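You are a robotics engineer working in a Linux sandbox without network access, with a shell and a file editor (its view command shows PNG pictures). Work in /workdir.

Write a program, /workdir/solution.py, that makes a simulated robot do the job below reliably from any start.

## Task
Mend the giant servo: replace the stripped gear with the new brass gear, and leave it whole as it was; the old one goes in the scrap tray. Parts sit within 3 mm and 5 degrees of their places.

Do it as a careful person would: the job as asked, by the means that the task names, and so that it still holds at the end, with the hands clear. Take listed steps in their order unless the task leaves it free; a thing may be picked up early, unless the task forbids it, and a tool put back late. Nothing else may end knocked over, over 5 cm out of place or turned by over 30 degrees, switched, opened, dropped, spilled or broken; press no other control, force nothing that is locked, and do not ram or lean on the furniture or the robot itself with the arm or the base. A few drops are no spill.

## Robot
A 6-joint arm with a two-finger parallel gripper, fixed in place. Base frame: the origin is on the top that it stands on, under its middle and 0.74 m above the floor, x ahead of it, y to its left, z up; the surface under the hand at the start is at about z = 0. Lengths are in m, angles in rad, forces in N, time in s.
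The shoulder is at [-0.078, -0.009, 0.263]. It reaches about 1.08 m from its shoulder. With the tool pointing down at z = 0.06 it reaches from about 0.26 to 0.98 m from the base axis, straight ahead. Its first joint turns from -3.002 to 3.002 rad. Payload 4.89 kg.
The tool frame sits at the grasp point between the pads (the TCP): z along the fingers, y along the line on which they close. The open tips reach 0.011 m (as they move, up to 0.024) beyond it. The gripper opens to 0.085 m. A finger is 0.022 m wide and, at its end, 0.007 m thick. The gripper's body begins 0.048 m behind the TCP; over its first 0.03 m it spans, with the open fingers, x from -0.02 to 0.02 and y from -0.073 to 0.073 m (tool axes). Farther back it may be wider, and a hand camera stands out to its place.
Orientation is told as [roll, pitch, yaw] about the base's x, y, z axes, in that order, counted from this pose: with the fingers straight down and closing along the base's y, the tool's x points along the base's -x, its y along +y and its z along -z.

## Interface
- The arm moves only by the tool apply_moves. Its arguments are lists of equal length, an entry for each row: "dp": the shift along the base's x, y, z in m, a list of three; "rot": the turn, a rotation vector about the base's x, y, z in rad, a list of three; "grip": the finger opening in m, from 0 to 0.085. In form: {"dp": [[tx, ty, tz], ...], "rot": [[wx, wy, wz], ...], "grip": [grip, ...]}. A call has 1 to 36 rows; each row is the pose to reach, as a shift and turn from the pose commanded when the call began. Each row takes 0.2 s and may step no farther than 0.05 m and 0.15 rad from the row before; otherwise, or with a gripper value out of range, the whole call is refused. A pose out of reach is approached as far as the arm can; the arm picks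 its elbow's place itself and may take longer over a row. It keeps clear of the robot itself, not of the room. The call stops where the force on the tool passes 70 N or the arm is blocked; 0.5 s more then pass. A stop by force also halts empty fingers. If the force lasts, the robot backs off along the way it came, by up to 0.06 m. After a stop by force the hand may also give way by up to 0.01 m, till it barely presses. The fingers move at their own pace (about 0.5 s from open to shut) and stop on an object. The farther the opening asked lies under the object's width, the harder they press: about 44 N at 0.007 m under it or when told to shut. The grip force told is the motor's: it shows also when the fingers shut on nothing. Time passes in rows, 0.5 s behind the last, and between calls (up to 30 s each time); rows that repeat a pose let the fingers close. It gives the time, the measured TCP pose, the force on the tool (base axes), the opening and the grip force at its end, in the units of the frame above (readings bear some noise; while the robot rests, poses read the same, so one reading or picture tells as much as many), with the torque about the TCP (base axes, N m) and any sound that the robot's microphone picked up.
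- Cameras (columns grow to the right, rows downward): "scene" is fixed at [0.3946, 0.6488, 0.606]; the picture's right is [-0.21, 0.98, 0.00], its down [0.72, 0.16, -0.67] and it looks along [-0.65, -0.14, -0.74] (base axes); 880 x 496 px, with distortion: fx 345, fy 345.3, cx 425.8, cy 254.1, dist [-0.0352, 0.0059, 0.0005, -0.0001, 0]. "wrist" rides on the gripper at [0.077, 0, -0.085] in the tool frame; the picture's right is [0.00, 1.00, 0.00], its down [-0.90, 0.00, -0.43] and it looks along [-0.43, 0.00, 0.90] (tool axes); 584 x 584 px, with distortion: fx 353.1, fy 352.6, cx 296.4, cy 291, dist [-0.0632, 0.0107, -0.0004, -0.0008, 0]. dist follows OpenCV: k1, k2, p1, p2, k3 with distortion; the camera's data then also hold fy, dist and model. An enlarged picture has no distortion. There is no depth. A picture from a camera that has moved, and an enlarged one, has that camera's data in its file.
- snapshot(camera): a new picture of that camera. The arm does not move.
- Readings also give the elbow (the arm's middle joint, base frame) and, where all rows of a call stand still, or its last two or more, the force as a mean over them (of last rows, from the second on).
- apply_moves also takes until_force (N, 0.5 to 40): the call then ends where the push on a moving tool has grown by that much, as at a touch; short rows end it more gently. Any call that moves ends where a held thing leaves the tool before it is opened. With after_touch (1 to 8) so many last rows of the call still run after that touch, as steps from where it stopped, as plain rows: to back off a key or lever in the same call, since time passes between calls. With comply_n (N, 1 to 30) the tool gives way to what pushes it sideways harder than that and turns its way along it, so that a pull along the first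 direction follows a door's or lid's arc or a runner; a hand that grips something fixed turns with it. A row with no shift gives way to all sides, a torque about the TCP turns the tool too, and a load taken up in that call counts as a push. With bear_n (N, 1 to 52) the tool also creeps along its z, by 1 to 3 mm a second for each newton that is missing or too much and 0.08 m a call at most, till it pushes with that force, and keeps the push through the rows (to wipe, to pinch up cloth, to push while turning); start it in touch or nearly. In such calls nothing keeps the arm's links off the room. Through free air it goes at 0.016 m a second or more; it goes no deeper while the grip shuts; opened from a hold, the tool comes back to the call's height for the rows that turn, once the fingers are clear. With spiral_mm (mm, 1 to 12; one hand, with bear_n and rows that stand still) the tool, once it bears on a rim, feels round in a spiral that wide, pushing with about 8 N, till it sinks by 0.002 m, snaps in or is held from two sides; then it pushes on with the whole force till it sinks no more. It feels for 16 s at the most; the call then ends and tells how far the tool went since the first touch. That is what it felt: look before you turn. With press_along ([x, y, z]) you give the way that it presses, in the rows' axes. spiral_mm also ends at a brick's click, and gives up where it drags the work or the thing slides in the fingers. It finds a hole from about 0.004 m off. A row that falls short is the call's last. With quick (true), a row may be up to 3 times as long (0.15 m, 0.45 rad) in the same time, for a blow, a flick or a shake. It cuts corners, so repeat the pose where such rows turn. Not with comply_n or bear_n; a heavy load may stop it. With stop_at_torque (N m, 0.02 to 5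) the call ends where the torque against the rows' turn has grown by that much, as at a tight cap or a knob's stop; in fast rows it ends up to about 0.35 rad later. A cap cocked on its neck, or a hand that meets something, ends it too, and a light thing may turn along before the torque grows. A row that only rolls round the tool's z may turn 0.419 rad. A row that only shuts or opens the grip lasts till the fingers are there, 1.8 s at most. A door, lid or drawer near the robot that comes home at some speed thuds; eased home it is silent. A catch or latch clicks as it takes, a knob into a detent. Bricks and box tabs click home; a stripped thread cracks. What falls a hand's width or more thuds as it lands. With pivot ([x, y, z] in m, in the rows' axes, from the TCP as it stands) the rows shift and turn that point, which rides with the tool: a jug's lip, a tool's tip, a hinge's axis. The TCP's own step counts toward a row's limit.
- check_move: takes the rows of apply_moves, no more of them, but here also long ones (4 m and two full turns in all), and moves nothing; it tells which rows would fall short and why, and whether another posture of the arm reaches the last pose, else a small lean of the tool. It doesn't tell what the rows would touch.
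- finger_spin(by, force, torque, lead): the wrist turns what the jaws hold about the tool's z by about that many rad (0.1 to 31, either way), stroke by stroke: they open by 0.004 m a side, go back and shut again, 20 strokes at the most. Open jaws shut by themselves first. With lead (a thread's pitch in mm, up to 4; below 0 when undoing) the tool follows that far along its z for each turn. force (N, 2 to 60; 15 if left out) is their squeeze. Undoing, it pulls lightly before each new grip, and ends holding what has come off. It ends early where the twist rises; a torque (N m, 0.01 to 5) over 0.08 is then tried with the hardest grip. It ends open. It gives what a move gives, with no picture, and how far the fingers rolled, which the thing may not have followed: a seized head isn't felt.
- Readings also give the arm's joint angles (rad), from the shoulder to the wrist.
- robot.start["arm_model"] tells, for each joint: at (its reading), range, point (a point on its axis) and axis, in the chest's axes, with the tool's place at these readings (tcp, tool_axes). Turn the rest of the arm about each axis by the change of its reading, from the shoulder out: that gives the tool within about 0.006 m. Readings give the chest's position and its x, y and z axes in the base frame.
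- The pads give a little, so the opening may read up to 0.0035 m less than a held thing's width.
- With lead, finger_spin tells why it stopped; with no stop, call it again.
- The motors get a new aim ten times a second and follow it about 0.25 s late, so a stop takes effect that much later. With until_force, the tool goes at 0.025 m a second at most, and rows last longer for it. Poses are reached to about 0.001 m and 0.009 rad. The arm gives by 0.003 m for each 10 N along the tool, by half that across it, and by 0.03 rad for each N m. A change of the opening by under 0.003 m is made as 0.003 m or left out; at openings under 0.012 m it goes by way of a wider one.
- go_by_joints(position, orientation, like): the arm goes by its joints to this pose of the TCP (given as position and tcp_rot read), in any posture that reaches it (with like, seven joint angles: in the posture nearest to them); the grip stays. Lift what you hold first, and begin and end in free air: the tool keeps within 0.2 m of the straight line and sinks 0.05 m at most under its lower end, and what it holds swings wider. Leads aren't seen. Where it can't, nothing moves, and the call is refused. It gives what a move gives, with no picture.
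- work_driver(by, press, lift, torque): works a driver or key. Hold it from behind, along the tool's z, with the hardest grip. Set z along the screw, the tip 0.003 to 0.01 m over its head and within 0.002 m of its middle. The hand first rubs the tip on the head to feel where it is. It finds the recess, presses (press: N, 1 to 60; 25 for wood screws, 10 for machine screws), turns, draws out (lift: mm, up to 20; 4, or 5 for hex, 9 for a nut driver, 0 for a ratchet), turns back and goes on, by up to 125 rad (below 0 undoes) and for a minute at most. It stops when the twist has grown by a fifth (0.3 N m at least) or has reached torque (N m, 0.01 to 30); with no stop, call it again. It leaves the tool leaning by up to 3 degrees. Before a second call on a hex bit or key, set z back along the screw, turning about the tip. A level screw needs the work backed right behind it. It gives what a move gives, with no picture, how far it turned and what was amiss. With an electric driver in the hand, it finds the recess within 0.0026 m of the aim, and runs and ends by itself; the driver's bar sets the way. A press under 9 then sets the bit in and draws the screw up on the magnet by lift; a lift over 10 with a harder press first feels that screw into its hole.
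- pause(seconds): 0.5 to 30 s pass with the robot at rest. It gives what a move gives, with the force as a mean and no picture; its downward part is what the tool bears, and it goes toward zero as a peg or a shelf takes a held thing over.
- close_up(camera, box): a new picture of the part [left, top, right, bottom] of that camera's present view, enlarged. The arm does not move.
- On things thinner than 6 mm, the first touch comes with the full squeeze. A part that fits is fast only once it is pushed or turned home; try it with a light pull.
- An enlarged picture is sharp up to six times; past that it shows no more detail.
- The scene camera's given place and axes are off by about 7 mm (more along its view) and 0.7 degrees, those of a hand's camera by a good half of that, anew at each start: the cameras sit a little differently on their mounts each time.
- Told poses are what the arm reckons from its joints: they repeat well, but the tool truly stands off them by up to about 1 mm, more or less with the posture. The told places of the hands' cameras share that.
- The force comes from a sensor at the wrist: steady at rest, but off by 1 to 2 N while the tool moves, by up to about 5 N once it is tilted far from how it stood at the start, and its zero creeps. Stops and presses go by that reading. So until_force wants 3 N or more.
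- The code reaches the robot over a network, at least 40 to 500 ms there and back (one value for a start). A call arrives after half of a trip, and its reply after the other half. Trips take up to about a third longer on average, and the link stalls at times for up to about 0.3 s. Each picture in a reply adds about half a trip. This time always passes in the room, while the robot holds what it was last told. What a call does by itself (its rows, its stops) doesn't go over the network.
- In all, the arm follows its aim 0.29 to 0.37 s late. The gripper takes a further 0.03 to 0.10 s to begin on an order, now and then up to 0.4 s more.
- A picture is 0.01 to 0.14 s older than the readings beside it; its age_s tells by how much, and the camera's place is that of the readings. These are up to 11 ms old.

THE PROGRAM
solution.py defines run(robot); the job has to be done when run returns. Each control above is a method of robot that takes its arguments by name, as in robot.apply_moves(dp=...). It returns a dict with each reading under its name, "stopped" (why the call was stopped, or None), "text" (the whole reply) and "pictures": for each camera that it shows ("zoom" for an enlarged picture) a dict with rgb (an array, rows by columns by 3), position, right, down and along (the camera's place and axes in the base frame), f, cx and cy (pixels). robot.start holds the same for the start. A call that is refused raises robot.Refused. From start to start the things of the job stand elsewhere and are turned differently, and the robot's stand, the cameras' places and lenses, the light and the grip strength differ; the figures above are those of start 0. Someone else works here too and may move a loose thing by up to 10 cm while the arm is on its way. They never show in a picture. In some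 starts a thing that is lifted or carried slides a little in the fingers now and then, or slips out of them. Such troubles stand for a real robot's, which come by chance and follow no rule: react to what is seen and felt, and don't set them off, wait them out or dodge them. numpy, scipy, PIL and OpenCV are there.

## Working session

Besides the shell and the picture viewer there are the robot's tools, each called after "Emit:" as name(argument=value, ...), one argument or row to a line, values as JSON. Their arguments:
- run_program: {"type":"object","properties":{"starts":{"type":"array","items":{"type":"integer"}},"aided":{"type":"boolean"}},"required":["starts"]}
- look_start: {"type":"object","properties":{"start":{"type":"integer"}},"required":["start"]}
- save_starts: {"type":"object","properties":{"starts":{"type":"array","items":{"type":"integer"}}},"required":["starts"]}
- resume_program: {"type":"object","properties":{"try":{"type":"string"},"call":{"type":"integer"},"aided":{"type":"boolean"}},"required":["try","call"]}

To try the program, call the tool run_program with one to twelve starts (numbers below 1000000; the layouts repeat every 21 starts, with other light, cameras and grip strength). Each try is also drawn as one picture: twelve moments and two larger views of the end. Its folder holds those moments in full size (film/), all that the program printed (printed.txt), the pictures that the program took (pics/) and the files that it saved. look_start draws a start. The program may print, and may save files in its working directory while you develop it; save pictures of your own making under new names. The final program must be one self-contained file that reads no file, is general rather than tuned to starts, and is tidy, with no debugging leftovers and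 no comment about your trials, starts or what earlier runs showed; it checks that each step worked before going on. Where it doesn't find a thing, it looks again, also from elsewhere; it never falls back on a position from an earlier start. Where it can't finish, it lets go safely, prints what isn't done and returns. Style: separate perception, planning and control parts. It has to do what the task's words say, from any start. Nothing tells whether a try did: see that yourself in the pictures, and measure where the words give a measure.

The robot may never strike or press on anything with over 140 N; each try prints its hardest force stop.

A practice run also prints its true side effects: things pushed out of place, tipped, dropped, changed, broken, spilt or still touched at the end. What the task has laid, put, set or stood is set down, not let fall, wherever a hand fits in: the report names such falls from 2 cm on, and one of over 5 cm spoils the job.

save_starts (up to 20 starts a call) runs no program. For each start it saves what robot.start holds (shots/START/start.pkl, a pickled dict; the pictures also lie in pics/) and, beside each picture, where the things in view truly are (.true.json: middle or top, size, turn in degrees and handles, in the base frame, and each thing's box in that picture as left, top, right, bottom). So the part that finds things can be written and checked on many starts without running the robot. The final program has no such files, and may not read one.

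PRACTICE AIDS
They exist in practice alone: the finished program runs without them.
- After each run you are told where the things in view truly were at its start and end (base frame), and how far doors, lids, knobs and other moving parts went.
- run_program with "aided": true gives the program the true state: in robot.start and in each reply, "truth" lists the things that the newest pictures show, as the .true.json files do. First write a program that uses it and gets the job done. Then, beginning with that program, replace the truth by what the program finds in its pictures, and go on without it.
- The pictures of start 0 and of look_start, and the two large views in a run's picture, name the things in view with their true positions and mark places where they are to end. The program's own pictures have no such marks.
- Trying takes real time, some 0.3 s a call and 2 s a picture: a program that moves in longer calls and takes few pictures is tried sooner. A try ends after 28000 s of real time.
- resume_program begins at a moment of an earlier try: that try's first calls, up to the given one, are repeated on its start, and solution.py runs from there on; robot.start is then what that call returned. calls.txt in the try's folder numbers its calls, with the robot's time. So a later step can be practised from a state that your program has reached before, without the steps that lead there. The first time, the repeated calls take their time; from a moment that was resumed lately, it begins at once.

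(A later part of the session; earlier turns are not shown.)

```bash
cd /workdir/dev; cat src/1_geo.py src/2_shape.py src/3_models.py
```

```text
"""Mends the giant servo: swaps the stripped gear for the brass one and puts the old one in the scrap tray.

Models      the shapes of the servo, its parts, the tray and the hand
Perception  fits those shapes to the edges in the pictures and maps the free table
Planning    picks grips, parking spots and ways that the arm reaches and that touch nothing
Control     moves the arm and works the cameras
Job         takes the servo apart, swaps the gear and puts it together, checking each step
"""
from dataclasses import dataclass
from functools import cached_property, lru_cache

import cv2
import numpy as np
from scipy.optimize import least_squares
from scipy.spatial.transform import Rotation

MM = 0.001
DEG = np.pi / 180
UP = np.array([0.0, 0.0, 1.0])


# ======================================================================= Geometry

def turn(vector):
    return Rotation.from_rotvec(vector).as_matrix()


def turn_vector(matrix):
    return Rotation.from_matrix(matrix).as_rotvec()


def turn_z(angle):
    return turn(UP * angle)


def unit(vector):
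    return vector / np.maximum(np.linalg.norm(vector, axis=-1, keepdims=True), 1e-12)


def wrap(angle, period=2 * np.pi):
    return (angle + period / 2) % period - period / 2


class Pose:
    """A rigid placement: position p and rotation matrix R."""

    def __init__(self, p=(0, 0, 0), R=None):
        self.p = np.array(p, float)
        self.R = np.eye(3) if R is None else np.array(R, float)

    def __matmul__(self, other):
        return Pose(self(other.p), self.R @ other.R)

    def __call__(self, points):
        return np.asarray(points, float) @ self.R.T + self.p

    def inverse(self):
        return Pose(-self.p @ self.R, self.R.T)

    def shifted(self, shift):
        return Pose(self.p + shift, self.R)

    def nudged(self, step):
        """Shifted by step[:3] and turned about its origin by step[3:], in its own axes."""
        return self @ Pose(step[:3], turn(step[3:]))

    def raised(self, height):
        return self.shifted(UP * height)

    def leaned(self, R):
        """Turned about its origin by a rotation given in the outer axes."""
        return Pose(self.p, R @ self.R)

    def upright(self):
        return Pose(self.p, turn_z(self.yaw))

    @property
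    def stands(self):
        return self.tilt < 5 * DEG

    @property
    def yaw(self):
        return np.arctan2(self.R[1, 0] - self.R[0, 1], self.R[0, 0] + self.R[1, 1])

    @property
    def tilt(self):
        return np.arccos(np.clip(self.R[2, 2], -1, 1))
# ======================================================================= Models

class Shape:
    """Edges to be matched to a picture and solids that hide them. Sizes are given in mm."""

    def __init__(self, pitch=1.0):
        self.pitch = pitch
        self.points, self.tangents, self.faces = np.zeros((3, 0, 3))
        self.boxes, self.cylinders, self.outlined = [], [], []

    def _add(self, points, tangents, face):
        self.points = np.vstack([self.points, points * MM])
        self.tangents = np.vstack([self.tangents, unit(np.broadcast_to(tangents, points.shape))])
        self.faces = np.vstack([self.faces, np.tile(UP * face, (len(points), 1))])

    def line(self, a, b, face=0):
        a, b = np.array(a, float), np.array(b, float)
        count = max(1, round(np.linalg.norm(b - a) / self.pitch))
        self._add(a + np.outer((np.arange(count) + 0.5) / count, b - a), b - a, face)

    def circle(self, radius, z, at=(0, 0), face=0, count=12):
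        count = max(count, round(2 * np.pi * radius / self.pitch))
        angle = np.arange(count) * 2 * np.pi / count
        cos, sin, zero = np.cos(angle), np.sin(angle), np.zeros(count)
        self._add(np.c_[at[0] + radius * cos, at[1] + radius * sin, zero + z], np.c_[-sin, cos, zero], face)

    def rectangle(self, length, width, z, corner=0.0):
        x, y = length / 2, width / 2
        for side in (-1, 1):
            self.line((corner - x, side * y, z), (x - corner, side * y, z))
            self.line((side * x, corner - y, z), (side * x, y - corner, z))

    def frame(self, length, width, low, high):
        """The twelve edges of a box."""
        self.rectangle(length, width, low)
        self.rectangle(length, width, high)
        for x in (-length / 2, length / 2):
            for y in (-width / 2, width / 2):
                self.line((x, y, low), (x, y, high))

    def block(self, length, width, low, high, at=(0, 0)):
        self.boxes.append((np.array([at[0] - length / 2, at[1] - width / 2, low]) * MM,
                           np.array([at[0] + length / 2, at[1] + width / 2, high]) * MM))

    def rod(self, radius, low, high, at=(0, 0), rims=(), outline=False):
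        self.cylinders.append(np.array([*at, radius, low, high]) * MM)
        if outline:
            self.outlined.append(self.cylinders[-1])
        for z in rims:
            self.circle(radius, z, at)

    def teeth(self, count, tip, root, low, high, faces, ridges):
        """A spur gear, with the outline of its upper (1) and lower (-1) face and perhaps its teeth's ridges."""
        self.rod((tip + root) / 2, low, high)
        step = 2 * np.pi / count
        profile = [(0.0, root), (0.16, tip), (0.44, tip), (0.6, root), (1.0, root)]
        for tooth in range(count):
            corners = [(r * np.cos((tooth + a) * step), r * np.sin((tooth + a) * step)) for a, r in profile]
            for face in faces:
                z = high if face > 0 else low
                for a, b in zip(corners, corners[1:]):
                    self.line((*a, z), (*b, z), face)
            for corner in corners[1:1 + ridges]:
                self.line((*corner, low), (*corner, high))

    def distance(self, points):
        """How far each point, in the shape's frame, lies outside the solids."""
        gaps = [np.abs(points - (low + high) / 2) - (high - low) / 2 for low, high in self.boxes]
        gaps += [np.c_[np.linalg.norm(points[:, :2] - (x, y), axis=1) - radius,
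                       np.abs(points[:, 2] - (low + high) / 2) - (high - low) / 2]
                 for x, y, radius, low, high in self.cylinders]
        return np.min([np.linalg.norm(np.maximum(g, 0), axis=1) + np.minimum(g.max(1), 0) for g in gaps], 0)

    def skins(self, spacing):
        """For each solid, points on its surface about so far apart."""
        def steps(low, high):
            return np.linspace(low, high, int((high - low) / spacing) + 2)

        for low, high in self.boxes:
            grid = np.stack(np.meshgrid(*map(steps, low, high)), -1).reshape(-1, 3)
            yield grid[((grid == low) | (grid == high)).any(1)]
        for x, y, radius, low, high in self.cylinders:
            angle, z = (a.ravel() for a in np.meshgrid(np.arange(16) * np.pi / 8, steps(low, high)))
            yield np.c_[x + radius * np.cos(angle), y + radius * np.sin(angle), z]

    @cached_property
    def surface(self):
        return np.vstack(list(self.skins(0.008)))

    def hides(self, points, eye, skin=0.15 * MM):
        """Which of the points lie behind a solid, seen from the eye; all in the shape's frame."""
        ray = eye - points
        ray[np.abs(ray) < 1e-9] = 1e-9
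        hidden = np.zeros(len(points), bool)
        for low, high in self.boxes:
            a, b = (low + skin - points) / ray, (high - skin - points) / ray
            hidden |= np.maximum(np.minimum(a, b).max(1), 0) < np.minimum(np.maximum(a, b).min(1), 1)
        flat = (ray[:, :2] ** 2).sum(1)
        for x, y, radius, low, high in self.cylinders:
            offset = points[:, :2] - (x, y)
            middle = -(offset * ray[:, :2]).sum(1) / flat
            half = np.sqrt(np.maximum(middle ** 2 - ((offset ** 2).sum(1) - (radius - skin) ** 2) / flat, 0))
            a, b = (low + skin - points[:, 2]) / ray[:, 2], (high - skin - points[:, 2]) / ray[:, 2]
            enter = np.maximum(np.maximum(middle - half, np.minimum(a, b)), 0)
            hidden |= enter < np.minimum(np.minimum(middle + half, np.maximum(a, b)), 1)
        return hidden

    def edges(self, eye):
        """Points and tangents of the edges that show from the eye, in the shape's frame."""
        facing = (unit(eye - self.points) * self.faces).sum(1) >= 0.15 * np.abs(self.faces[:, 2])
        points, tangents = [self.points[facing]], [self.tangents[facing]]
        for x, y, radius, low, high in self.outlined:
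            toward = eye[:2] - (x, y)
            if np.linalg.norm(toward) > 2 * radius:
                z = np.arange(low + self.pitch * MM / 2, high, self.pitch * MM)
                for side in (-1, 1):
                    angle = np.arctan2(toward[1], toward[0]) + side * np.arccos(radius / np.linalg.norm(toward))
                    points.append(np.c_[0 * z + x + radius * np.cos(angle), 0 * z + y + radius * np.sin(angle), z])
                    tangents.append(np.tile(UP, (len(z), 1)))
        points, tangents = np.vstack(points), np.vstack(tangents)
        shows = ~self.hides(points, eye)
        return points[shows], tangents[shows]
def case_shape():
    """The servo's case on its plate. The origin is on the table, x points toward the output shaft."""
    shape = Shape(1.2)
    shape.block(122, 82, 0, 8.5)
    shape.block(64, 60, 8, 24.5)
    shape.block(80, 38, 8, 52)
    shape.block(99, 34, 40, 44)
    shape.block(76, 34, 50, 54.5)
    shape.rod(11.6, 52, 56, (-11, 0))
    shape.rod(5, 56, 61, (-11, 0))
    shape.rod(1.5, 52, 65, (-11, 0))
    shape.rod(1.5, 52, 70, (5, 0))
    shape.rod(1.7, 52, 60, (23, 0))
    shape.rectangle(122.1, 82.7, 9.0, corner=3)
    for x in (-1, 1):
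        for y in (-1, 1):
            shape.circle(3.12, 9.75, (52.9 * x, 33 * y), count=32)
            shape.circle(2.16, 25.55, (20 * x, 24.6 * y), count=24)
    return shape


def add_cover(shape, z=0.0):
    shape.block(80, 38, z, z + 22)
    shape.frame(80, 38, z, z + 22)
    shape.circle(8.45, z + 22.55, (23, 0), face=1)
    shape.circle(5.0, z + 22.55, (23, 0), face=1)
    return shape


def add_horn(shape, x=0.0, z=0.0):
    shape.rod(16, z + 3.6, z + 10.5, (x, 0), rims=(z + 3.6, z + 10.5), outline=True)
    shape.rod(15.4, z + 10, z + 11.1, (x, 0))
    shape.rod(7, z, z + 3.6, (x, 0), rims=(z,))
    for angle in np.arange(8) * np.pi / 4:
        shape.circle(0.95, z + 11.1, (x + 12 * np.cos(angle), 12 * np.sin(angle)), face=1)
    return shape


def hollow_cover():
    shape = Shape(2.0)
    shape.block(80, 38, 20, 22)
    for side in (-1, 1):
        shape.block(2, 38, 0, 22, (side * 39, 0))
        shape.block(80, 2, 0, 22, (0, side * 18))
    shape.frame(80, 38, 0, 22)
    shape.frame(75.6, 33.6, 0, 19.8)
    shape.circle(8.45, 22.55, (23, 0), face=1)
    for z, face in ((22.55, 1), (19.8, -1)):
        shape.circle(5.0, z, (23, 0), face)
    return shape


def bored_horn():
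    shape = add_horn(Shape(0.8))
    shape.circle(4.2, 0, face=-1)
    return shape


def gear_shape(detail):
    shape = Shape(0.9)
    shape.teeth(30, 12.17, 10.98, 0, 4, faces=(-1, 1), ridges=2 * (detail > 1))
    if detail:
        shape.teeth(13, 5.67, 4.48, 4, 12.5, faces=(1,), ridges=2 * (detail > 1))
    else:
        shape.rod(5.1, 4, 12.5)
    shape.circle(1.8, 12.5, face=1, count=24)
    shape.circle(1.8, 0, face=-1, count=24)
    return shape


def output_shape(detail):
    shape = Shape(0.9)
    shape.teeth(34, 13.66, 12.46, 10.4, 15.4, faces=(-1, 1), ridges=2 * (detail > 1))
    if detail:
        shape.teeth(15, 3.33, 3.0, 23.2, 29.45, faces=(1,), ridges=1 * (detail > 1))
    else:
        shape.rod(3.2, 23.2, 29.45, rims=(29.45,), outline=True)
    shape.pitch = 0.3 if detail > 1 else shape.pitch
    shape.rod(4.08, 15.4, 23.2, rims=(23.2,), outline=True)
    shape.rod(5.5, 0, 10.4, rims=(0,), outline=True)
    shape.circle(2.8, 0, face=-1)
    return shape


def tray_shape():
    shape = Shape(3.0)
    shape.block(109, 79, 0, 4)
    for side in (-1, 1):
        shape.block(4, 79, 0, 22, (side * 52.5, 0))
        shape.block(109, 4, 0, 22, (0, side * 37.5))
    for z in (0.5, 22):
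        shape.rectangle(109, 79, z, corner=9)
    return shape


WIDEST = 0.085
FINGER_WIDTH = 0.022


def tip_reach(gap):
    """How far the fingertips lie beyond the TCP at an opening; they swing on links."""
    return np.sqrt(0.0572 ** 2 - (gap / 2 - 0.0055) ** 2) - 0.0329


@lru_cache(maxsize=64)
def hand_shape(gap):
    """The gripper at an opening, in the tool frame."""
    shape, half, tip = Shape(), gap / 2 / MM, tip_reach(gap) / MM
    for side in (-1, 1):
        shape.block(22, 7.5, tip - 38, tip, (0, side * (half + 3.75)))
        shape.block(27, 14, tip - 40, tip - 18, (0, side * (half + 14)))
        shape.block(39, 30, -50, tip - 40, (0, side * (half + 14)))
    shape.block(40, 2 * max(half + 31, 58), -78, -48)
    return shape


def wrist_shape():
    """The hand camera and the wrist, in the tool frame."""
    shape = Shape()
    shape.rod(45, -170, -78)
    shape.block(40, 40, -125, -78, (84, 0))
    shape.block(30, 40, -150, -105, (-55, 0))
    shape.rod(62, -300, -170)
    return shape


@dataclass(eq=False)
class Hold:
    """Where the fingers hold a part; lengths are in m."""
    width: float         # the opening at which they hold it
    height: float        # of the middle of their contact, along the part's axis
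    across: int = 1      # the part's axis along which they close, unless it is round

    @property
    def opening(self):
        return min(self.width + 0.016, WIDEST)

    def centre(self, pose):
        return pose((0, 0, self.height))


@dataclass(eq=False)
class Part:
    """A loose part. Its origin is in the middle of its foot and z is its axis; lengths are in m."""
    name: str
    plain: Shape         # without the small teeth, for a first rough match
    shape: Shape
    fallen: Shape        # with the edges that show when it lies on its side or back
    radius: float
    height: float
    period: float        # the smallest turn after which it fits as before
    seat: Pose           # its place in the servo
    engages: float       # how far it comes up before it is free of the servo
    hold: Hold           # for when it stands upright
    tips: float          # the height that the fingertips then go down to
    rescues: tuple       # the holds for when it has fallen over
    rests: tuple         # the tilts in degrees at which it stays when let go, or settles upright
    sure: float          # the share of its edges that has to be met when it has fallen
    push: float = 0.0    # the force that snaps it home, if it needs one
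    colour: str = ""
    any_turn: bool = False

    @property
    def round(self):
        return self.period < np.pi

    def middle(self, pose):
        return pose((0, 0, self.height / 2))


@dataclass(eq=False)
class Load:
    """A part in the fingers, with its pose in the tool frame."""
    part: Part
    hold: Hold
    held: Pose

    @property
    def rescued(self):
        return self.hold is not self.part.hold


def gear(name, colour):
    return Part(name, *map(gear_shape, range(3)), radius=0.0122, height=0.0125, period=12 * DEG,
                seat=Pose((0.005, 0, 0.0564)), engages=0.014, hold=Hold(0.0097, 0.00825), tips=0.0055,
                rescues=(Hold(0.0225, 0.002),), rests=(0, 30, 58, 127), sure=0.34, colour=colour, any_turn=True)


CASE = case_shape()
WHOLE_SERVO = add_horn(add_cover(case_shape(), 52), 23, 75.05)
TRAY = tray_shape()
WRIST = wrist_shape()
HORN = Part("horn disc", *[add_horn(Shape(0.8))] * 2, bored_horn(), radius=0.016, height=0.0111, period=45 * DEG,
            seat=Pose((0.023, 0, 0.07505)), engages=0.007, hold=Hold(0.032, 0.00705), tips=0.002,
            rescues=(Hold(0.032, 0.00705),), rests=(0, 30, 55, 92, 180), sure=0.55, push=22)
COVER = Part("gear cover", *[add_cover(Shape(1.0))] * 2, hollow_cover(), radius=0.0443, height=0.0226,
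             period=360 * DEG, seat=Pose((0, 0, 0.052)), engages=0.030, hold=Hold(0.0378, 0.011), tips=0.006,
             rescues=(Hold(0.0378, 0.011), Hold(0.0798, 0.011, across=0)), rests=(0, 20, 35, 91, 180), sure=0.47,
             push=31, colour="teal")
OUTPUT_GEAR = Part("output gear", *map(output_shape, range(3)), radius=0.0137, height=0.0295, period=360 / 34 * DEG,
                   seat=Pose((0.023, 0, 0.052)), engages=0.009, hold=Hold(0.0254, 0.0129), tips=0.0075,
                   rescues=(Hold(0.0254, 0.0129),), rests=(0, 10, 52, 126), sure=0.33)
OLD_GEAR = gear("stripped gear", "")
NEW_GEAR = gear("brass gear", "brass")
```

```bash
cd /workdir/dev; cat src/4_view.py src/5_detect.py
```

```text
# ======================================================================= Perception

class View:
    """An undistorted picture and the pose of the camera that took it."""

    def __init__(self, picture):
        self.f, self.centre = picture["f"], np.array([picture["cx"], picture["cy"]])
        rgb = np.ascontiguousarray(picture["rgb"])
        if picture.get("dist") is not None:
            lens = np.array([[self.f, 0, self.centre[0]], [0, picture.get("fy", self.f), self.centre[1]], [0, 0, 1]])
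            ideal = lens.copy()
            ideal[1, 1] = self.f
            rgb = cv2.undistort(rgb, lens, np.array(picture["dist"], float), None, ideal)
        self.rgb = rgb.astype(np.float32)
        self.size = np.array(rgb.shape[1::-1])
        axes = np.array([picture["right"], picture["down"], picture["along"]]).T
        self.pose = Pose(picture["position"], Rotation.from_matrix(axes).as_matrix())
        self.tool = None
        self.covers = []
        self._gradients, self._fields = {}, {}

    def project(self, points, pose=None):
        local = (pose or self.pose).inverse()(points)
        return local[..., :2] / np.maximum(local[..., 2:], 1e-3) * self.f + self.centre

    def rays(self, pixels):
        flat = (np.asarray(pixels, float) - self.centre) / self.f
        return np.concatenate([flat, np.ones_like(flat[..., :1])], -1) @ self.pose.R.T

    def at_height(self, pixels, z):
        rays = self.rays(pixels)
        return self.pose.p + rays * (z - self.pose.p[2]) / np.minimum(rays[..., 2:], -1e-3)

    def scale(self, point):
        """Pixels to the metre at a point."""
        return self.f / max(self.pose.inverse()(point)[2], 1e-3)

    def contains(self, pixels, margin=0):
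        return ((pixels >= margin) & (pixels <= self.size - 1 - margin)).all(-1)

    def gradients(self, blur):
        """Each colour's gradients, scaled to the height of the step that makes them, and its local level."""
        if blur not in self._gradients:
            smooth = cv2.GaussianBlur(self.rgb, (0, 0), float(np.hypot(blur, 0.6)))
            gain = float(np.hypot(blur, 1.0) * 2.5 / 8)
            self._gradients[blur] = (cv2.Sobel(smooth, cv2.CV_32F, 1, 0) * gain,
                                     cv2.Sobel(smooth, cv2.CV_32F, 0, 1) * gain, smooth + 40)
        return self._gradients[blur]

    def directions(self, blur, grain=False):
        """Edge direction as a doubled angle, with a length near 1 on a clear edge, at every blur-th pixel.

        With grain, fine edges are pooled over the blur rather than smoothed away by it.
        """
        if (blur, grain) not in self._fields:
            gx, gy, level = self.gradients(1 if grain else blur)
            gx, gy = gx / level, gy / level
            tensor = np.dstack([(a * b).mean(2) for a, b in ((gx, gx), (gy, gy), (gx, gy))])
            xx, yy, xy = np.moveaxis(cv2.GaussianBlur(tensor, (0, 0), blur) if grain else tensor, 2, 0)
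            norm = xx + yy + (0.02 if grain else 0.04) ** 2 + 0.15 * cv2.GaussianBlur(xx + yy, (0, 0), 2.5 * blur)
            self._fields[blur, grain] = (np.dstack([xx - yy, 2 * xy]) / norm[..., None])[::blur, ::blur].copy()
        return self._fields[blur, grain]


def sample(image, pixels):
    pixels = np.asarray(pixels, np.float32)
    return cv2.remap(image, pixels[..., 0], pixels[..., 1], cv2.INTER_LINEAR)


def outline(view, shape, pose, covers=()):
    """The edge points of a placed shape that show in a view, with their pixels and normals there."""
    points, tangents = shape.edges(pose.inverse()(view.pose.p))
    world = pose(points)
    pixels = view.project(world)
    along = view.project(pose(points + tangents * 1e-4)) - pixels
    shows = view.contains(pixels, 4) & (np.linalg.norm(along, axis=1) > 0.25e-4 * view.scale(pose.p))
    for cover, where in [*view.covers, *covers]:
        back = where.inverse()
        shows &= ~cover.hides(back(world), back(view.pose.p), skin=-0.4 * MM)
    return points[shows], pixels[shows], unit(along[shows])[:, ::-1] * (1, -1)


def find_edges(view, pixels, normals, reach, blur):
    """For each pixel, the offset along its normal to the likeliest edge, and how clear that is (0 to 1)."""
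    offsets = np.arange(-np.ceil(reach) - 1, np.ceil(reach) + 1.1, 0.5)
    spots = pixels[:, None] + offsets[:, None] * normals[:, None]
    gx, gy, level = (sample(image, spots) for image in view.gradients(blur))
    gx, gy = gx / level.mean(1, keepdims=True), gy / level.mean(1, keepdims=True)
    nx, ny = normals[:, 0, None, None], normals[:, 1, None, None]
    across = np.sqrt(((gx * nx + gy * ny) ** 2).mean(2))
    aligned = across ** 2 / ((gx ** 2 + gy ** 2).mean(2) + 1e-9)
    left, middle, right = across[:, :-2], across[:, 1:-1], across[:, 2:]
    clear = ((middle >= left) & (middle > right)) * aligned[:, 1:-1] ** 3 * middle ** 2 / (middle ** 2 + 0.04 ** 2)
    best = np.argmax(clear * middle ** 0.3 * np.exp(-(offsets[1:-1] / reach) ** 2), 1)
    pick = np.arange(len(pixels)), best
    bend = np.minimum(left[pick] - 2 * middle[pick] + right[pick], -1e-9)
    return offsets[1:-1][best] + np.clip(0.25 * (left[pick] - right[pick]) / bend, -0.25, 0.25), clear[pick]


def adjust(scene, spread, reaches, blur=1.2):
    """Fits parameters to the pictures' edges.

    scene(x) lists (view, camera pose, shape, pose, covers) for the parameters x, spread is how far each
    of them is expected to be from 0, and reaches is how far to look for an edge in each round, in pixels.
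    Returns the parameters and, for each item of the scene, the share of its edges that were met.
    """
    spread = np.asarray(spread, float)
    x = np.zeros(len(spread))
    for reach in reaches:
        found = []
        for view, camera, shape, pose, covers in scene(x * spread):
            view.pose = camera
            points, pixels, normals = outline(view, shape, pose, covers)
            offset, clear = find_edges(view, pixels, normals, reach, blur) if len(points) else np.zeros((2, 0))
            found.append((points, pixels + offset[:, None] * normals, normals, clear))

        def misses(x):
            return [((view.project(pose(points), camera) - goals) * normals).sum(1)
                    for (view, camera, _, pose, _), (points, goals, normals, _) in zip(scene(x * spread), found)]

        clear = np.concatenate([item[3] for item in found])
        start = np.concatenate(misses(x))
        slope = np.array([np.concatenate(misses(x + 1e-3 * e)) - start for e in np.eye(len(x))]).T * 1e3
        step = np.zeros(len(x))
        for _ in range(6):
            weight = clear / (1 + ((start + slope @ step) / max(0.4 * reach, 1.0)) ** 2) ** 2
            step = -np.linalg.solve(slope.T * weight @ slope + np.eye(len(x)), slope.T @ (weight * start) + x)
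        x = x + step
    met = []
    for (_, camera, shape, pose, _), (*_, clear), miss in zip(scene(x * spread), found, misses(x)):
        expected = max(len(miss), 0.3 * len(shape.edges(pose.inverse()(camera.p))[0]), 20)
        met.append(float(np.sum(clear * np.exp(-(miss / 1.6) ** 4)) / expected))
    return x * spread, met


def shift_scores(view, shape, pose, radius, blur, covers=(), grain=False):
    """How well a placed shape lies on the picture for each shift within a radius.

    Radius and blur are lengths at the shape. With grain, the scores of different attitudes can be compared.
    Returns the scores, with no shift in the middle, and the pixels from one to the next.
    """
    scale = view.scale(pose.p)
    stride = max(1, round(blur * scale))
    reach = int(radius * scale / stride) + 1
    _, pixels, normals = outline(view, shape, pose, covers)
    if len(pixels) < 20:
        return np.zeros((1, 1), np.float32), stride
    cells = np.rint(pixels / stride).astype(int)
    low, high = cells.min(0), cells.max(0)
    stencil = np.zeros((*(high - low + 1)[::-1], 2), np.float32)
    np.add.at(stencil, tuple((cells - low).T[::-1]),
              np.c_[normals[:, 0] ** 2 - normals[:, 1] ** 2, 2 * normals[:, 0] * normals[:, 1]])
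    field = cv2.copyMakeBorder(view.directions(stride, grain), *[reach + 1] * 4, cv2.BORDER_CONSTANT)
    window = field[low[1] + 1:high[1] + 2 * reach + 2, low[0] + 1:high[0] + 2 * reach + 2]
    weight = np.linalg.norm(cv2.GaussianBlur(np.pad(stencil, [(4, 4), (4, 4), (0, 0)]), (0, 0), 2)) if grain else 0
    return cv2.matchTemplate(window, stencil, cv2.TM_CCORR) / (weight or len(pixels)), stride
def match(view, shape, guesses, radius, blur, covers=()):
    """Slides each guess sideways to where it fits best; (score, pose) pairs, the best first."""
    matches = []
    for pose in guesses:
        scores, stride = shift_scores(view, shape, pose, radius, blur, covers)
        _, score, _, cell = cv2.minMaxLoc(scores)
        shift = (np.array(cell) - len(scores) // 2) * stride
        anchor = pose(shape.points.mean(0))
        matches.append((score, pose.shifted(view.at_height(view.project(anchor) + shift, anchor[2]) - anchor)))
    return sorted(matches, key=lambda item: -item[0])


def refine(views, shape, pose, spread, reach, covers=(), axes=np.eye(3)):
    """Fits a pose to the edges within reach. spread is for shifts along and turns about the given axes."""
    def moved(x):
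        return Pose(pose.p + axes @ x[:3], turn(axes @ x[3:]) @ pose.R)

    pixels = reach * views[0].scale(pose.p)
    x, met = adjust(lambda x: [(view, view.pose, shape, moved(x), covers) for view in views], spread,
                    [max(2.0, pixels * share) for share in (1, 0.8, 0.6, 0.45, 0.3, 0.2, 0.2)])
    return float(np.mean(met)), moved(x)


def spun(pose, span, step):
    """The pose turned about its axis in steps over a span."""
    count = int(np.ceil(span / step))
    return [pose @ Pose(R=turn_z(angle)) for angle in (np.arange(count) - count // 2) * span / count]


def find_part(view, part, guess, radius, spread, covers=(), axes=np.eye(3)):
    """The share of its edges met and the pose of a part within a radius of a guess, turned most like the guess."""
    blur, guesses = 0.012 * part.radius, spun(guess, part.period, 3 * DEG)
    results = []
    for _, pose in match(view, part.plain, guesses, radius, 2 * blur, covers if radius < 0.015 else ())[:3]:
        if part.plain is not part.shape:
            pose = refine([view], part.plain, pose, spread, 1 * MM, covers, axes)[1]
            pose = match(view, part.shape, spun(pose, 2 * np.pi, part.period + 1e-9), 0.4 * MM, blur, covers)[0][1]
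        results.append(refine([view], part.shape, pose, spread, 6 * blur, covers, axes))
    met, pose = max(results, key=lambda item: item[0])
    spin = (guess.inverse() @ pose).yaw
    return met, pose @ Pose(R=turn_z(wrap(spin, part.period) - spin))


def find_standing(view, part, guess, radius, covers):
    """The share of its edges met and the pose of a part that stands within a radius of a guess."""
    met, pose = find_part(view, part, guess, radius, (0.003, 0.003, 0.002, 0.005, 0.005, 0.1), covers)
    return met * (right_colour(view, part, pose) and not buried(part, pose, covers)), pose


def find_held(view, load):
    """The share of its edges met and the pose in the tool frame of a part that may have slid in the fingers."""
    spread, results = (0.003, 0.0005, 0.003, 0.02, 0.1, 0.1), []
    centre = Pose(load.hold.centre(load.held))
    for pitch in np.array([0, 10, -10, 20, -20, 32, -32]) * DEG:
        guess = view.tool @ centre @ Pose(R=turn((0, pitch, 0))) @ centre.inverse() @ load.held
        results.append(find_part(view, load.part, guess, 0.007, spread, axes=view.tool.R))
        if results[-1][0] > 0.5:
            break
    met, pose = max(results, key=lambda item: item[0])
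    ray = unit(pose.p - view.pose.p)
    depth_doubt = np.clip((view.tool(load.held.p) - pose.p) @ ray, -0.6 * MM, 0.6 * MM)
    return met, view.tool.inverse() @ pose.shifted(ray * depth_doubt)


def attitudes(part):
    """Rotations spread over all the ways in which a part may lie."""
    step = 15 if part.round else 20
    for tilt in np.arange(0, 181, step) * DEG:
        for heading in np.linspace(0, 2 * np.pi, max(1, round(360 * np.sin(tilt) / step)), endpoint=False):
            for spin in np.arange(0, 1 if part.round else 180, step) * DEG:
                yield turn_z(heading) @ turn((0, tilt, 0)) @ turn_z(spin)


class Lattice:
    """Points round a centre at which the middle of a part may lie, and where they show in several views."""

    def __init__(self, views, part, centre, radius, rise, blur):
        self.views, self.part, self.centre, self.blur = views, part, centre, blur
        self.radius = 1.2 * radius + 0.5 * rise
        across, up = (np.arange(-half, half + 1e-9, max(1.5 * blur, radius / 30)) for half in (radius, rise))
        self.points = centre + np.stack(np.meshgrid(across, across, up), -1).reshape(len(across), -1, 3)
        self.shifts = [(view.project(self.points) - view.project(centre)).astype(np.float32) for view in views]

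    def best(self, R):
        """The evidence of all the views for the part in an attitude, and its pose, at the best of the points."""
        pose, total = Pose(self.centre - R[:, 2] * self.part.height / 2, R), 0
        for view, shifts in zip(self.views, self.shifts):
            scores, stride = shift_scores(view, self.part.fallen, pose, self.radius, self.blur, grain=True)
            total = total + sample(scores, shifts / stride + len(scores) // 2)
        return float(total.max()), pose.shifted(self.points.reshape(-1, 3)[total.argmax()] - self.centre)


def home_in(views, part, pose):
    """Turns a rough pose of a fallen part by ever smaller steps to where the evidence is strongest."""
    blur, axes = 0.045 * part.radius, np.eye(3)[:2 if part.round else 3]
    for step in np.array([8, 8, 4, 2]) * DEG:
        lattice = Lattice(views, part, part.middle(pose), 6 * blur, 6 * blur, blur)
        turns = [np.zeros(3), *(step * axes), *(-step * axes)]
        pose = max((lattice.best(pose.R @ turn(vector)) for vector in turns), key=lambda item: item[0])[1]
    return pose


def fit_fallen(views, part, pose, covers):
    """The share of its edges met in several views and the pose of a part that lies very near a pose."""
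    reach, middle = 0.045 * part.radius, Pose((0, 0, part.height / 2))
    spins = spun(pose @ middle, *((part.period, part.period / 4) if part.round else (2 * np.pi, np.pi)))
    fits = [refine(views, part.fallen, spin @ middle.inverse(), (0.001,) * 3 + (0.05,) * 3, 1.5 * reach, covers)
            for spin in spins]
    pose = max(fits, key=lambda item: item[0])[1]
    met = [refine([view], part.fallen, pose, (0.0003,) * 3 + (0.005,) * 3, reach, covers)[0] for view in views]
    possible = any(right_colour(view, part, pose) for view in views) and not buried(part, pose, covers)
    return np.mean(met) * possible, pose


def find_lying(view, part, guess, radius, covers):
    """The share of its edges met and the pose of a part that lies as guessed, but for a shift within a radius."""
    lattice = Lattice([view], part, part.middle(guess), radius, 0.0, 0.045 * part.radius)
    return fit_fallen([view], part, lattice.best(guess.R)[1], covers)


def find_fallen(views, part, floor, radius, covers):
    """The share of its edges met and the pose of a part that lies any way up within a radius of a pose."""
    lattice = Lattice(views, part, floor.p + UP * (0.006 + 0.45 * part.radius), radius, 0.005 + 0.5 * part.radius,
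                      (0.045 if part.round else 0.08) * part.radius)
    starts = []
    for _, pose in sorted(map(lattice.best, attitudes(part)), key=lambda item: -item[0]):
        if len(starts) < 10 and all(pose.R[:, 2] @ other.R[:, 2] < np.cos(25 * DEG) or np.linalg.norm(
                part.middle(pose) - part.middle(other)) > part.radius / 2 for other in starts):
            starts.append(pose)
    poses = [home_in(views, part, pose) for pose in starts] + [find_standing(views[-1], part, floor, radius, covers)[1]]
    return max((fit_fallen(views, part, pose, covers) for pose in poses),
               key=lambda fit: fit[0] * np.sqrt(sum(len(outline(view, part.fallen, fit[1])[0]) for view in views)))


def buried(part, pose, bodies):
    """Whether a round part's axis would run through another body; then that body was taken for it."""
    axis = pose(np.outer(np.linspace(0.003, part.height - 0.002, 8), UP))
    return part.round and any(shape.distance(place.inverse()(axis)).min() < -1.8 * MM for shape, place in bodies)


def colour_mask(rgb, colour):
    r, g, b = np.moveaxis(cv2.GaussianBlur(rgb, (0, 0), 0.8) + 8, -1, 0)
    if colour == "teal":
        return (g > 1.35 * r) & (b > 1.15 * r) & (g > 0.9 * b) & (b > 0.7 * g) & (g > 35)
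    if colour == "red":
        return (r > 1.33 * g) & (r > 1.33 * b) & (g < 1.3 * b) & (r > 40)
    return (g > 1.35 * b) & (r > 1.35 * b) & (r > 0.95 * g) & (r < 1.6 * g) & (g > 40)


def blobs(mask, smallest):
    """(area, middle) of the mask's blobs in pixels, the largest first."""
    _, _, stats, middles = cv2.connectedComponentsWithStats(mask.astype(np.uint8))
    found = [(area, middle) for area, middle in zip(stats[1:, cv2.CC_STAT_AREA], middles[1:]) if area >= smallest]
    return sorted(found, key=lambda item: -item[0])


def without_specks(mask, smallest):
    _, labels, stats, _ = cv2.connectedComponentsWithStats(mask.astype(np.uint8))
    return (mask > 0) & (stats[:, cv2.CC_STAT_AREA] >= smallest)[labels]


def silhouette(view, bodies, margin=0):
    """The pixels that the bodies cover."""
    mask = np.zeros(view.size[::-1], np.uint8)
    for shape, pose in bodies:
        for skin in shape.skins(1.0):
            corners = np.clip(view.project(pose(skin)), -1e4, 1e4)
            cv2.fillConvexPoly(mask, cv2.convexHull(np.rint(corners).astype(np.int32)), 1)
    return cv2.dilate(mask, disc(margin)) > 0


def disc(radius):
    return cv2.getStructuringElement(cv2.MORPH_ELLIPSE, (2 * int(radius) + 1,) * 2)


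def colour_spots(view, colour, z, smallest, largest):
    """Where patches of a colour lie, if at a height z, whose area is within bounds there."""
    spots = [(area, view.at_height(middle, z)) for area, middle in blobs(colour_mask(view.rgb, colour), 12)]
    return [spot for area, spot in spots if smallest < area / view.scale(spot) ** 2 < largest]


def right_colour(view, part, pose):
    """Whether the cover is teal and, of the two like gears, the brass one alone is deep yellow somewhere."""
    if part in (HORN, OUTPUT_GEAR):
        return True
    inside = silhouette(view, [(part.shape, pose)])
    if part is COVER:
        return colour_mask(view.rgb, part.colour)[inside].sum() > 0.15 * inside.sum()
    r, g, b = (view.gradients(1)[2] - 32)[inside].T
    return ((b < 0.68 * np.minimum(r, g)).sum() > 0.05 * len(b)) == (part is NEW_GEAR)


def find_servo(view, spot):
    """The share of its edges met and the rough pose of a whole servo whose cover shows toward a spot."""
    guesses = [Pose(view.at_height(view.project(spot), z + 0.07) - 0.07 * UP, turn_z(yaw * DEG))
               for z in (-0.09, -0.06, -0.03, 0.0, 0.03) for yaw in range(0, 360, 9)]
    pose = match(view, WHOLE_SERVO, guesses, 0.035, 1.8 * MM)[0][1]
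    return refine([view], WHOLE_SERVO, pose, (0.02, 0.02, 0.02, 1e-4, 1e-4, 0.1), 5 * MM)


def calibrate(views, servo, mount):
    """Finds the camera's true pose on the tool, the error of the tool's tilt and the servo's pose, all at once."""
    spread = np.array([0.004, 0.004, 0.007, 0.008, 0.008, 0.008, 0.002, 0.002, 0.01, 0.01, 0.02, 0.03])

    def unpack(x):
        return mount.nudged(x[:6]), turn((x[6], x[7], 0)), Pose(servo.p + x[8:11], turn_z(x[11]) @ servo.R)

    def scene(x):
        camera, lean, pose = unpack(x)
        return [(view, view.tool.leaned(lean) @ camera, WHOLE_SERVO, pose, ()) for view in views]

    marks, seen = WHOLE_SERVO.points[::25], []
    for view in views:
        guesses = [servo.shifted(unit(view.pose.p - servo.p) * depth) for depth in (-0.012, 0, 0.012)]
        pose = match(view, WHOLE_SERVO, guesses, 0.025, 1.0 * MM)[0][1]
        pose = refine([view], WHOLE_SERVO, pose, (0.01, 0.01, 0.01, 0.01, 0.01, 0.05), 3 * MM)[1]
        seen.append(view.project(pose(marks)))

    def misses(x):
        return np.concatenate([x] + [(view.project(pose(marks), camera) - pixels).ravel() for
                                     (view, camera, _, pose, _), pixels in zip(scene(x * spread), seen)])

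    rough = least_squares(misses, np.zeros(len(spread)), loss="soft_l1").x * spread
    x, met = adjust(lambda x: scene(rough + x), spread, (6, 4, 3, 2, 2, 2))
    return (*unpack(rough + x), np.mean(met))


def find_tray(view, table, covers=()):
    """How well the red tray fits (0 to 1) and its pose; the pose is None where nothing like it shows."""
    red = colour_mask(view.rgb, "red")
    shows = ~silhouette(view, [*view.covers, *covers])
    results = []
    for spot in colour_spots(view, "red", table + 0.012, 0.002, 0.016):
        guesses = [Pose((*spot[:2], table), turn_z(yaw * DEG)) for yaw in range(0, 180, 5)]
        for _, pose in match(view, TRAY, guesses, 0.04, 2 * MM, covers)[:6]:
            pose = refine([view], TRAY, pose, (0.01, 0.01, 1e-4, 1e-4, 1e-4, 0.1), 4 * MM, covers)[1]
            inside = silhouette(view, [(TRAY, pose)]) & shows
            around = silhouette(view, [(TRAY, pose)], 0.02 * view.scale(spot)) & shows
            whole = max((inside | around & red).sum(), 0.005 * view.scale(spot) ** 2)
            results.append(((inside & red).sum() / whole, pose))
    return max(results, key=lambda item: item[0], default=(0.0, None))


class TableMap:
    """What is bare table around the servo, and how high the unknown things on it may be."""
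    CELL, HALF = 0.002, 200
    STEEPEST, LOWEST, TALLEST = 2.5, 0.012, 0.28

    def __init__(self, servo):
        self.origin = servo.p - (self.CELL * self.HALF, self.CELL * self.HALF, 0)
        steps = np.arange(2 * self.HALF + 1) * self.CELL
        self.points = self.origin + np.stack(np.meshgrid(steps, steps, [0.0]), -1)[:, :, 0]
        self.bare = np.zeros(self.points.shape[:2], bool)
        self.explained = np.zeros_like(self.bare)
        self.depth = self.room = None

    def update(self, view, known):
        """Reads a wide view. Bare table is smooth, of one tint, and all of one piece with the known bodies."""
        pixels = view.project(self.points)

        def read(mask):
            return sample(mask.astype(np.uint8), pixels) > 0

        gx, gy, level = view.gradients(1)
        rough = sample(np.sqrt(((gx ** 2 + gy ** 2) / level ** 2).mean(2)), pixels)
        colour = sample(np.log(level - 20), pixels)
        steep = unit(view.pose.p - self.points)[..., 2] > 0.6
        seen = view.contains(pixels, 3) & steep & ~read(silhouette(view, view.covers, 8))
        explained = seen & read(silhouette(view, known, 3 + 0.003 * view.f / (view.pose.p - self.origin)[2]))
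        open_table = seen & ~explained
        usual = open_table & self.bare
        if usual.sum() < 1000:
            usual = open_table & (np.linalg.norm(self.points - self.points[self.HALF, self.HALF], axis=-1) < 0.13)
        if usual.sum() < 200:
            return
        colour -= np.median(colour[usual], 0)
        shade = colour.mean(2)
        tint = np.linalg.norm(colour - shade[..., None], axis=2)
        smooth = rough < max(0.065, 4 * np.median(rough[usual]))
        bare = ~without_specks(~(open_table & smooth & (tint < 0.09) & (shade > -0.9) & (shade < 0.6)), 30)
        bare = np.where(seen, cv2.morphologyEx(bare.astype(np.uint8), cv2.MORPH_OPEN, disc(2)) > 0, self.bare)
        self.explained = np.where(seen, explained, self.explained)
        _, labels = cv2.connectedComponents((bare | self.explained).astype(np.uint8))
        self.bare = bare & (labels == np.bincount(labels[bare], minlength=1).argmax())
        unknown = cv2.morphologyEx((~self.bare & ~self.explained).astype(np.uint8), cv2.MORPH_OPEN, disc(2))
        unknown = without_specks(unknown, 40).astype(np.uint8)
        self.depth = self._distance(unknown) - self._distance(1 - unknown)
        self.room = self._distance(cv2.morphologyEx(self.bare.astype(np.uint8), cv2.MORPH_CLOSE, disc(2)))

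    def _distance(self, mask):
        return cv2.distanceTransform(mask, cv2.DIST_L2, 5) * self.CELL

    def cells(self, points):
        index = np.clip(np.rint((points[..., :2] - self.origin[:2]) / self.CELL).astype(int), 0, 2 * self.HALF)
        return index[..., 1], index[..., 0]

    def things(self, smallest, largest):
        """The middles of the unknown things that stand alone and have an area within bounds."""
        return [self.origin + (*middle * self.CELL, 0) for area, middle in blobs(self.depth > 0, 1)
                if smallest < area * self.CELL ** 2 < largest]

    def clearance(self, points):
        """How far the points stay from the unknown things, taken as heaps with steep sides."""
        depth, z = self.depth[self.cells(points)], points[:, 2] - self.origin[2]
        slope = (z - self.LOWEST - self.STEEPEST * depth) / np.hypot(1, self.STEEPEST)
        return np.max([-depth, slope, z - self.TALLEST], 0).min()


class Bench:
    """What is known of the table: the servo, the tray, where each part lies, and a map of the rest."""

    def __init__(self, servo):
        self.servo, self.table, self.tray = servo, servo.p[2], None
        self.seats = {part: servo @ part.seat for part in (HORN, COVER, OUTPUT_GEAR, OLD_GEAR, NEW_GEAR)}
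        self.places = {part: seat for part, seat in self.seats.items() if part is not NEW_GEAR}
        self.map = TableMap(servo)

    def bodies(self, but=None):
        fixed = [(CASE, self.servo)] + ([(TRAY, self.tray)] if self.tray else [])
        return fixed + [(part.shape, pose) for part, pose in self.places.items() if part is not but]

    def seated(self, part):
        if part not in self.places:
            return False
        error = self.seats[part].inverse() @ self.places[part]
        return np.linalg.norm(error.p) < 0.002 and error.tilt < 3 * DEG

    def on_servo(self, part):
        return part.middle(self.places[part])[2] > self.table + 0.045

    def in_tray(self, part):
        if part not in self.places or self.tray is None:
            return False
        return (np.abs(self.tray.inverse()(part.middle(self.places[part]))) < (0.048, 0.033, 0.022)).all()
```

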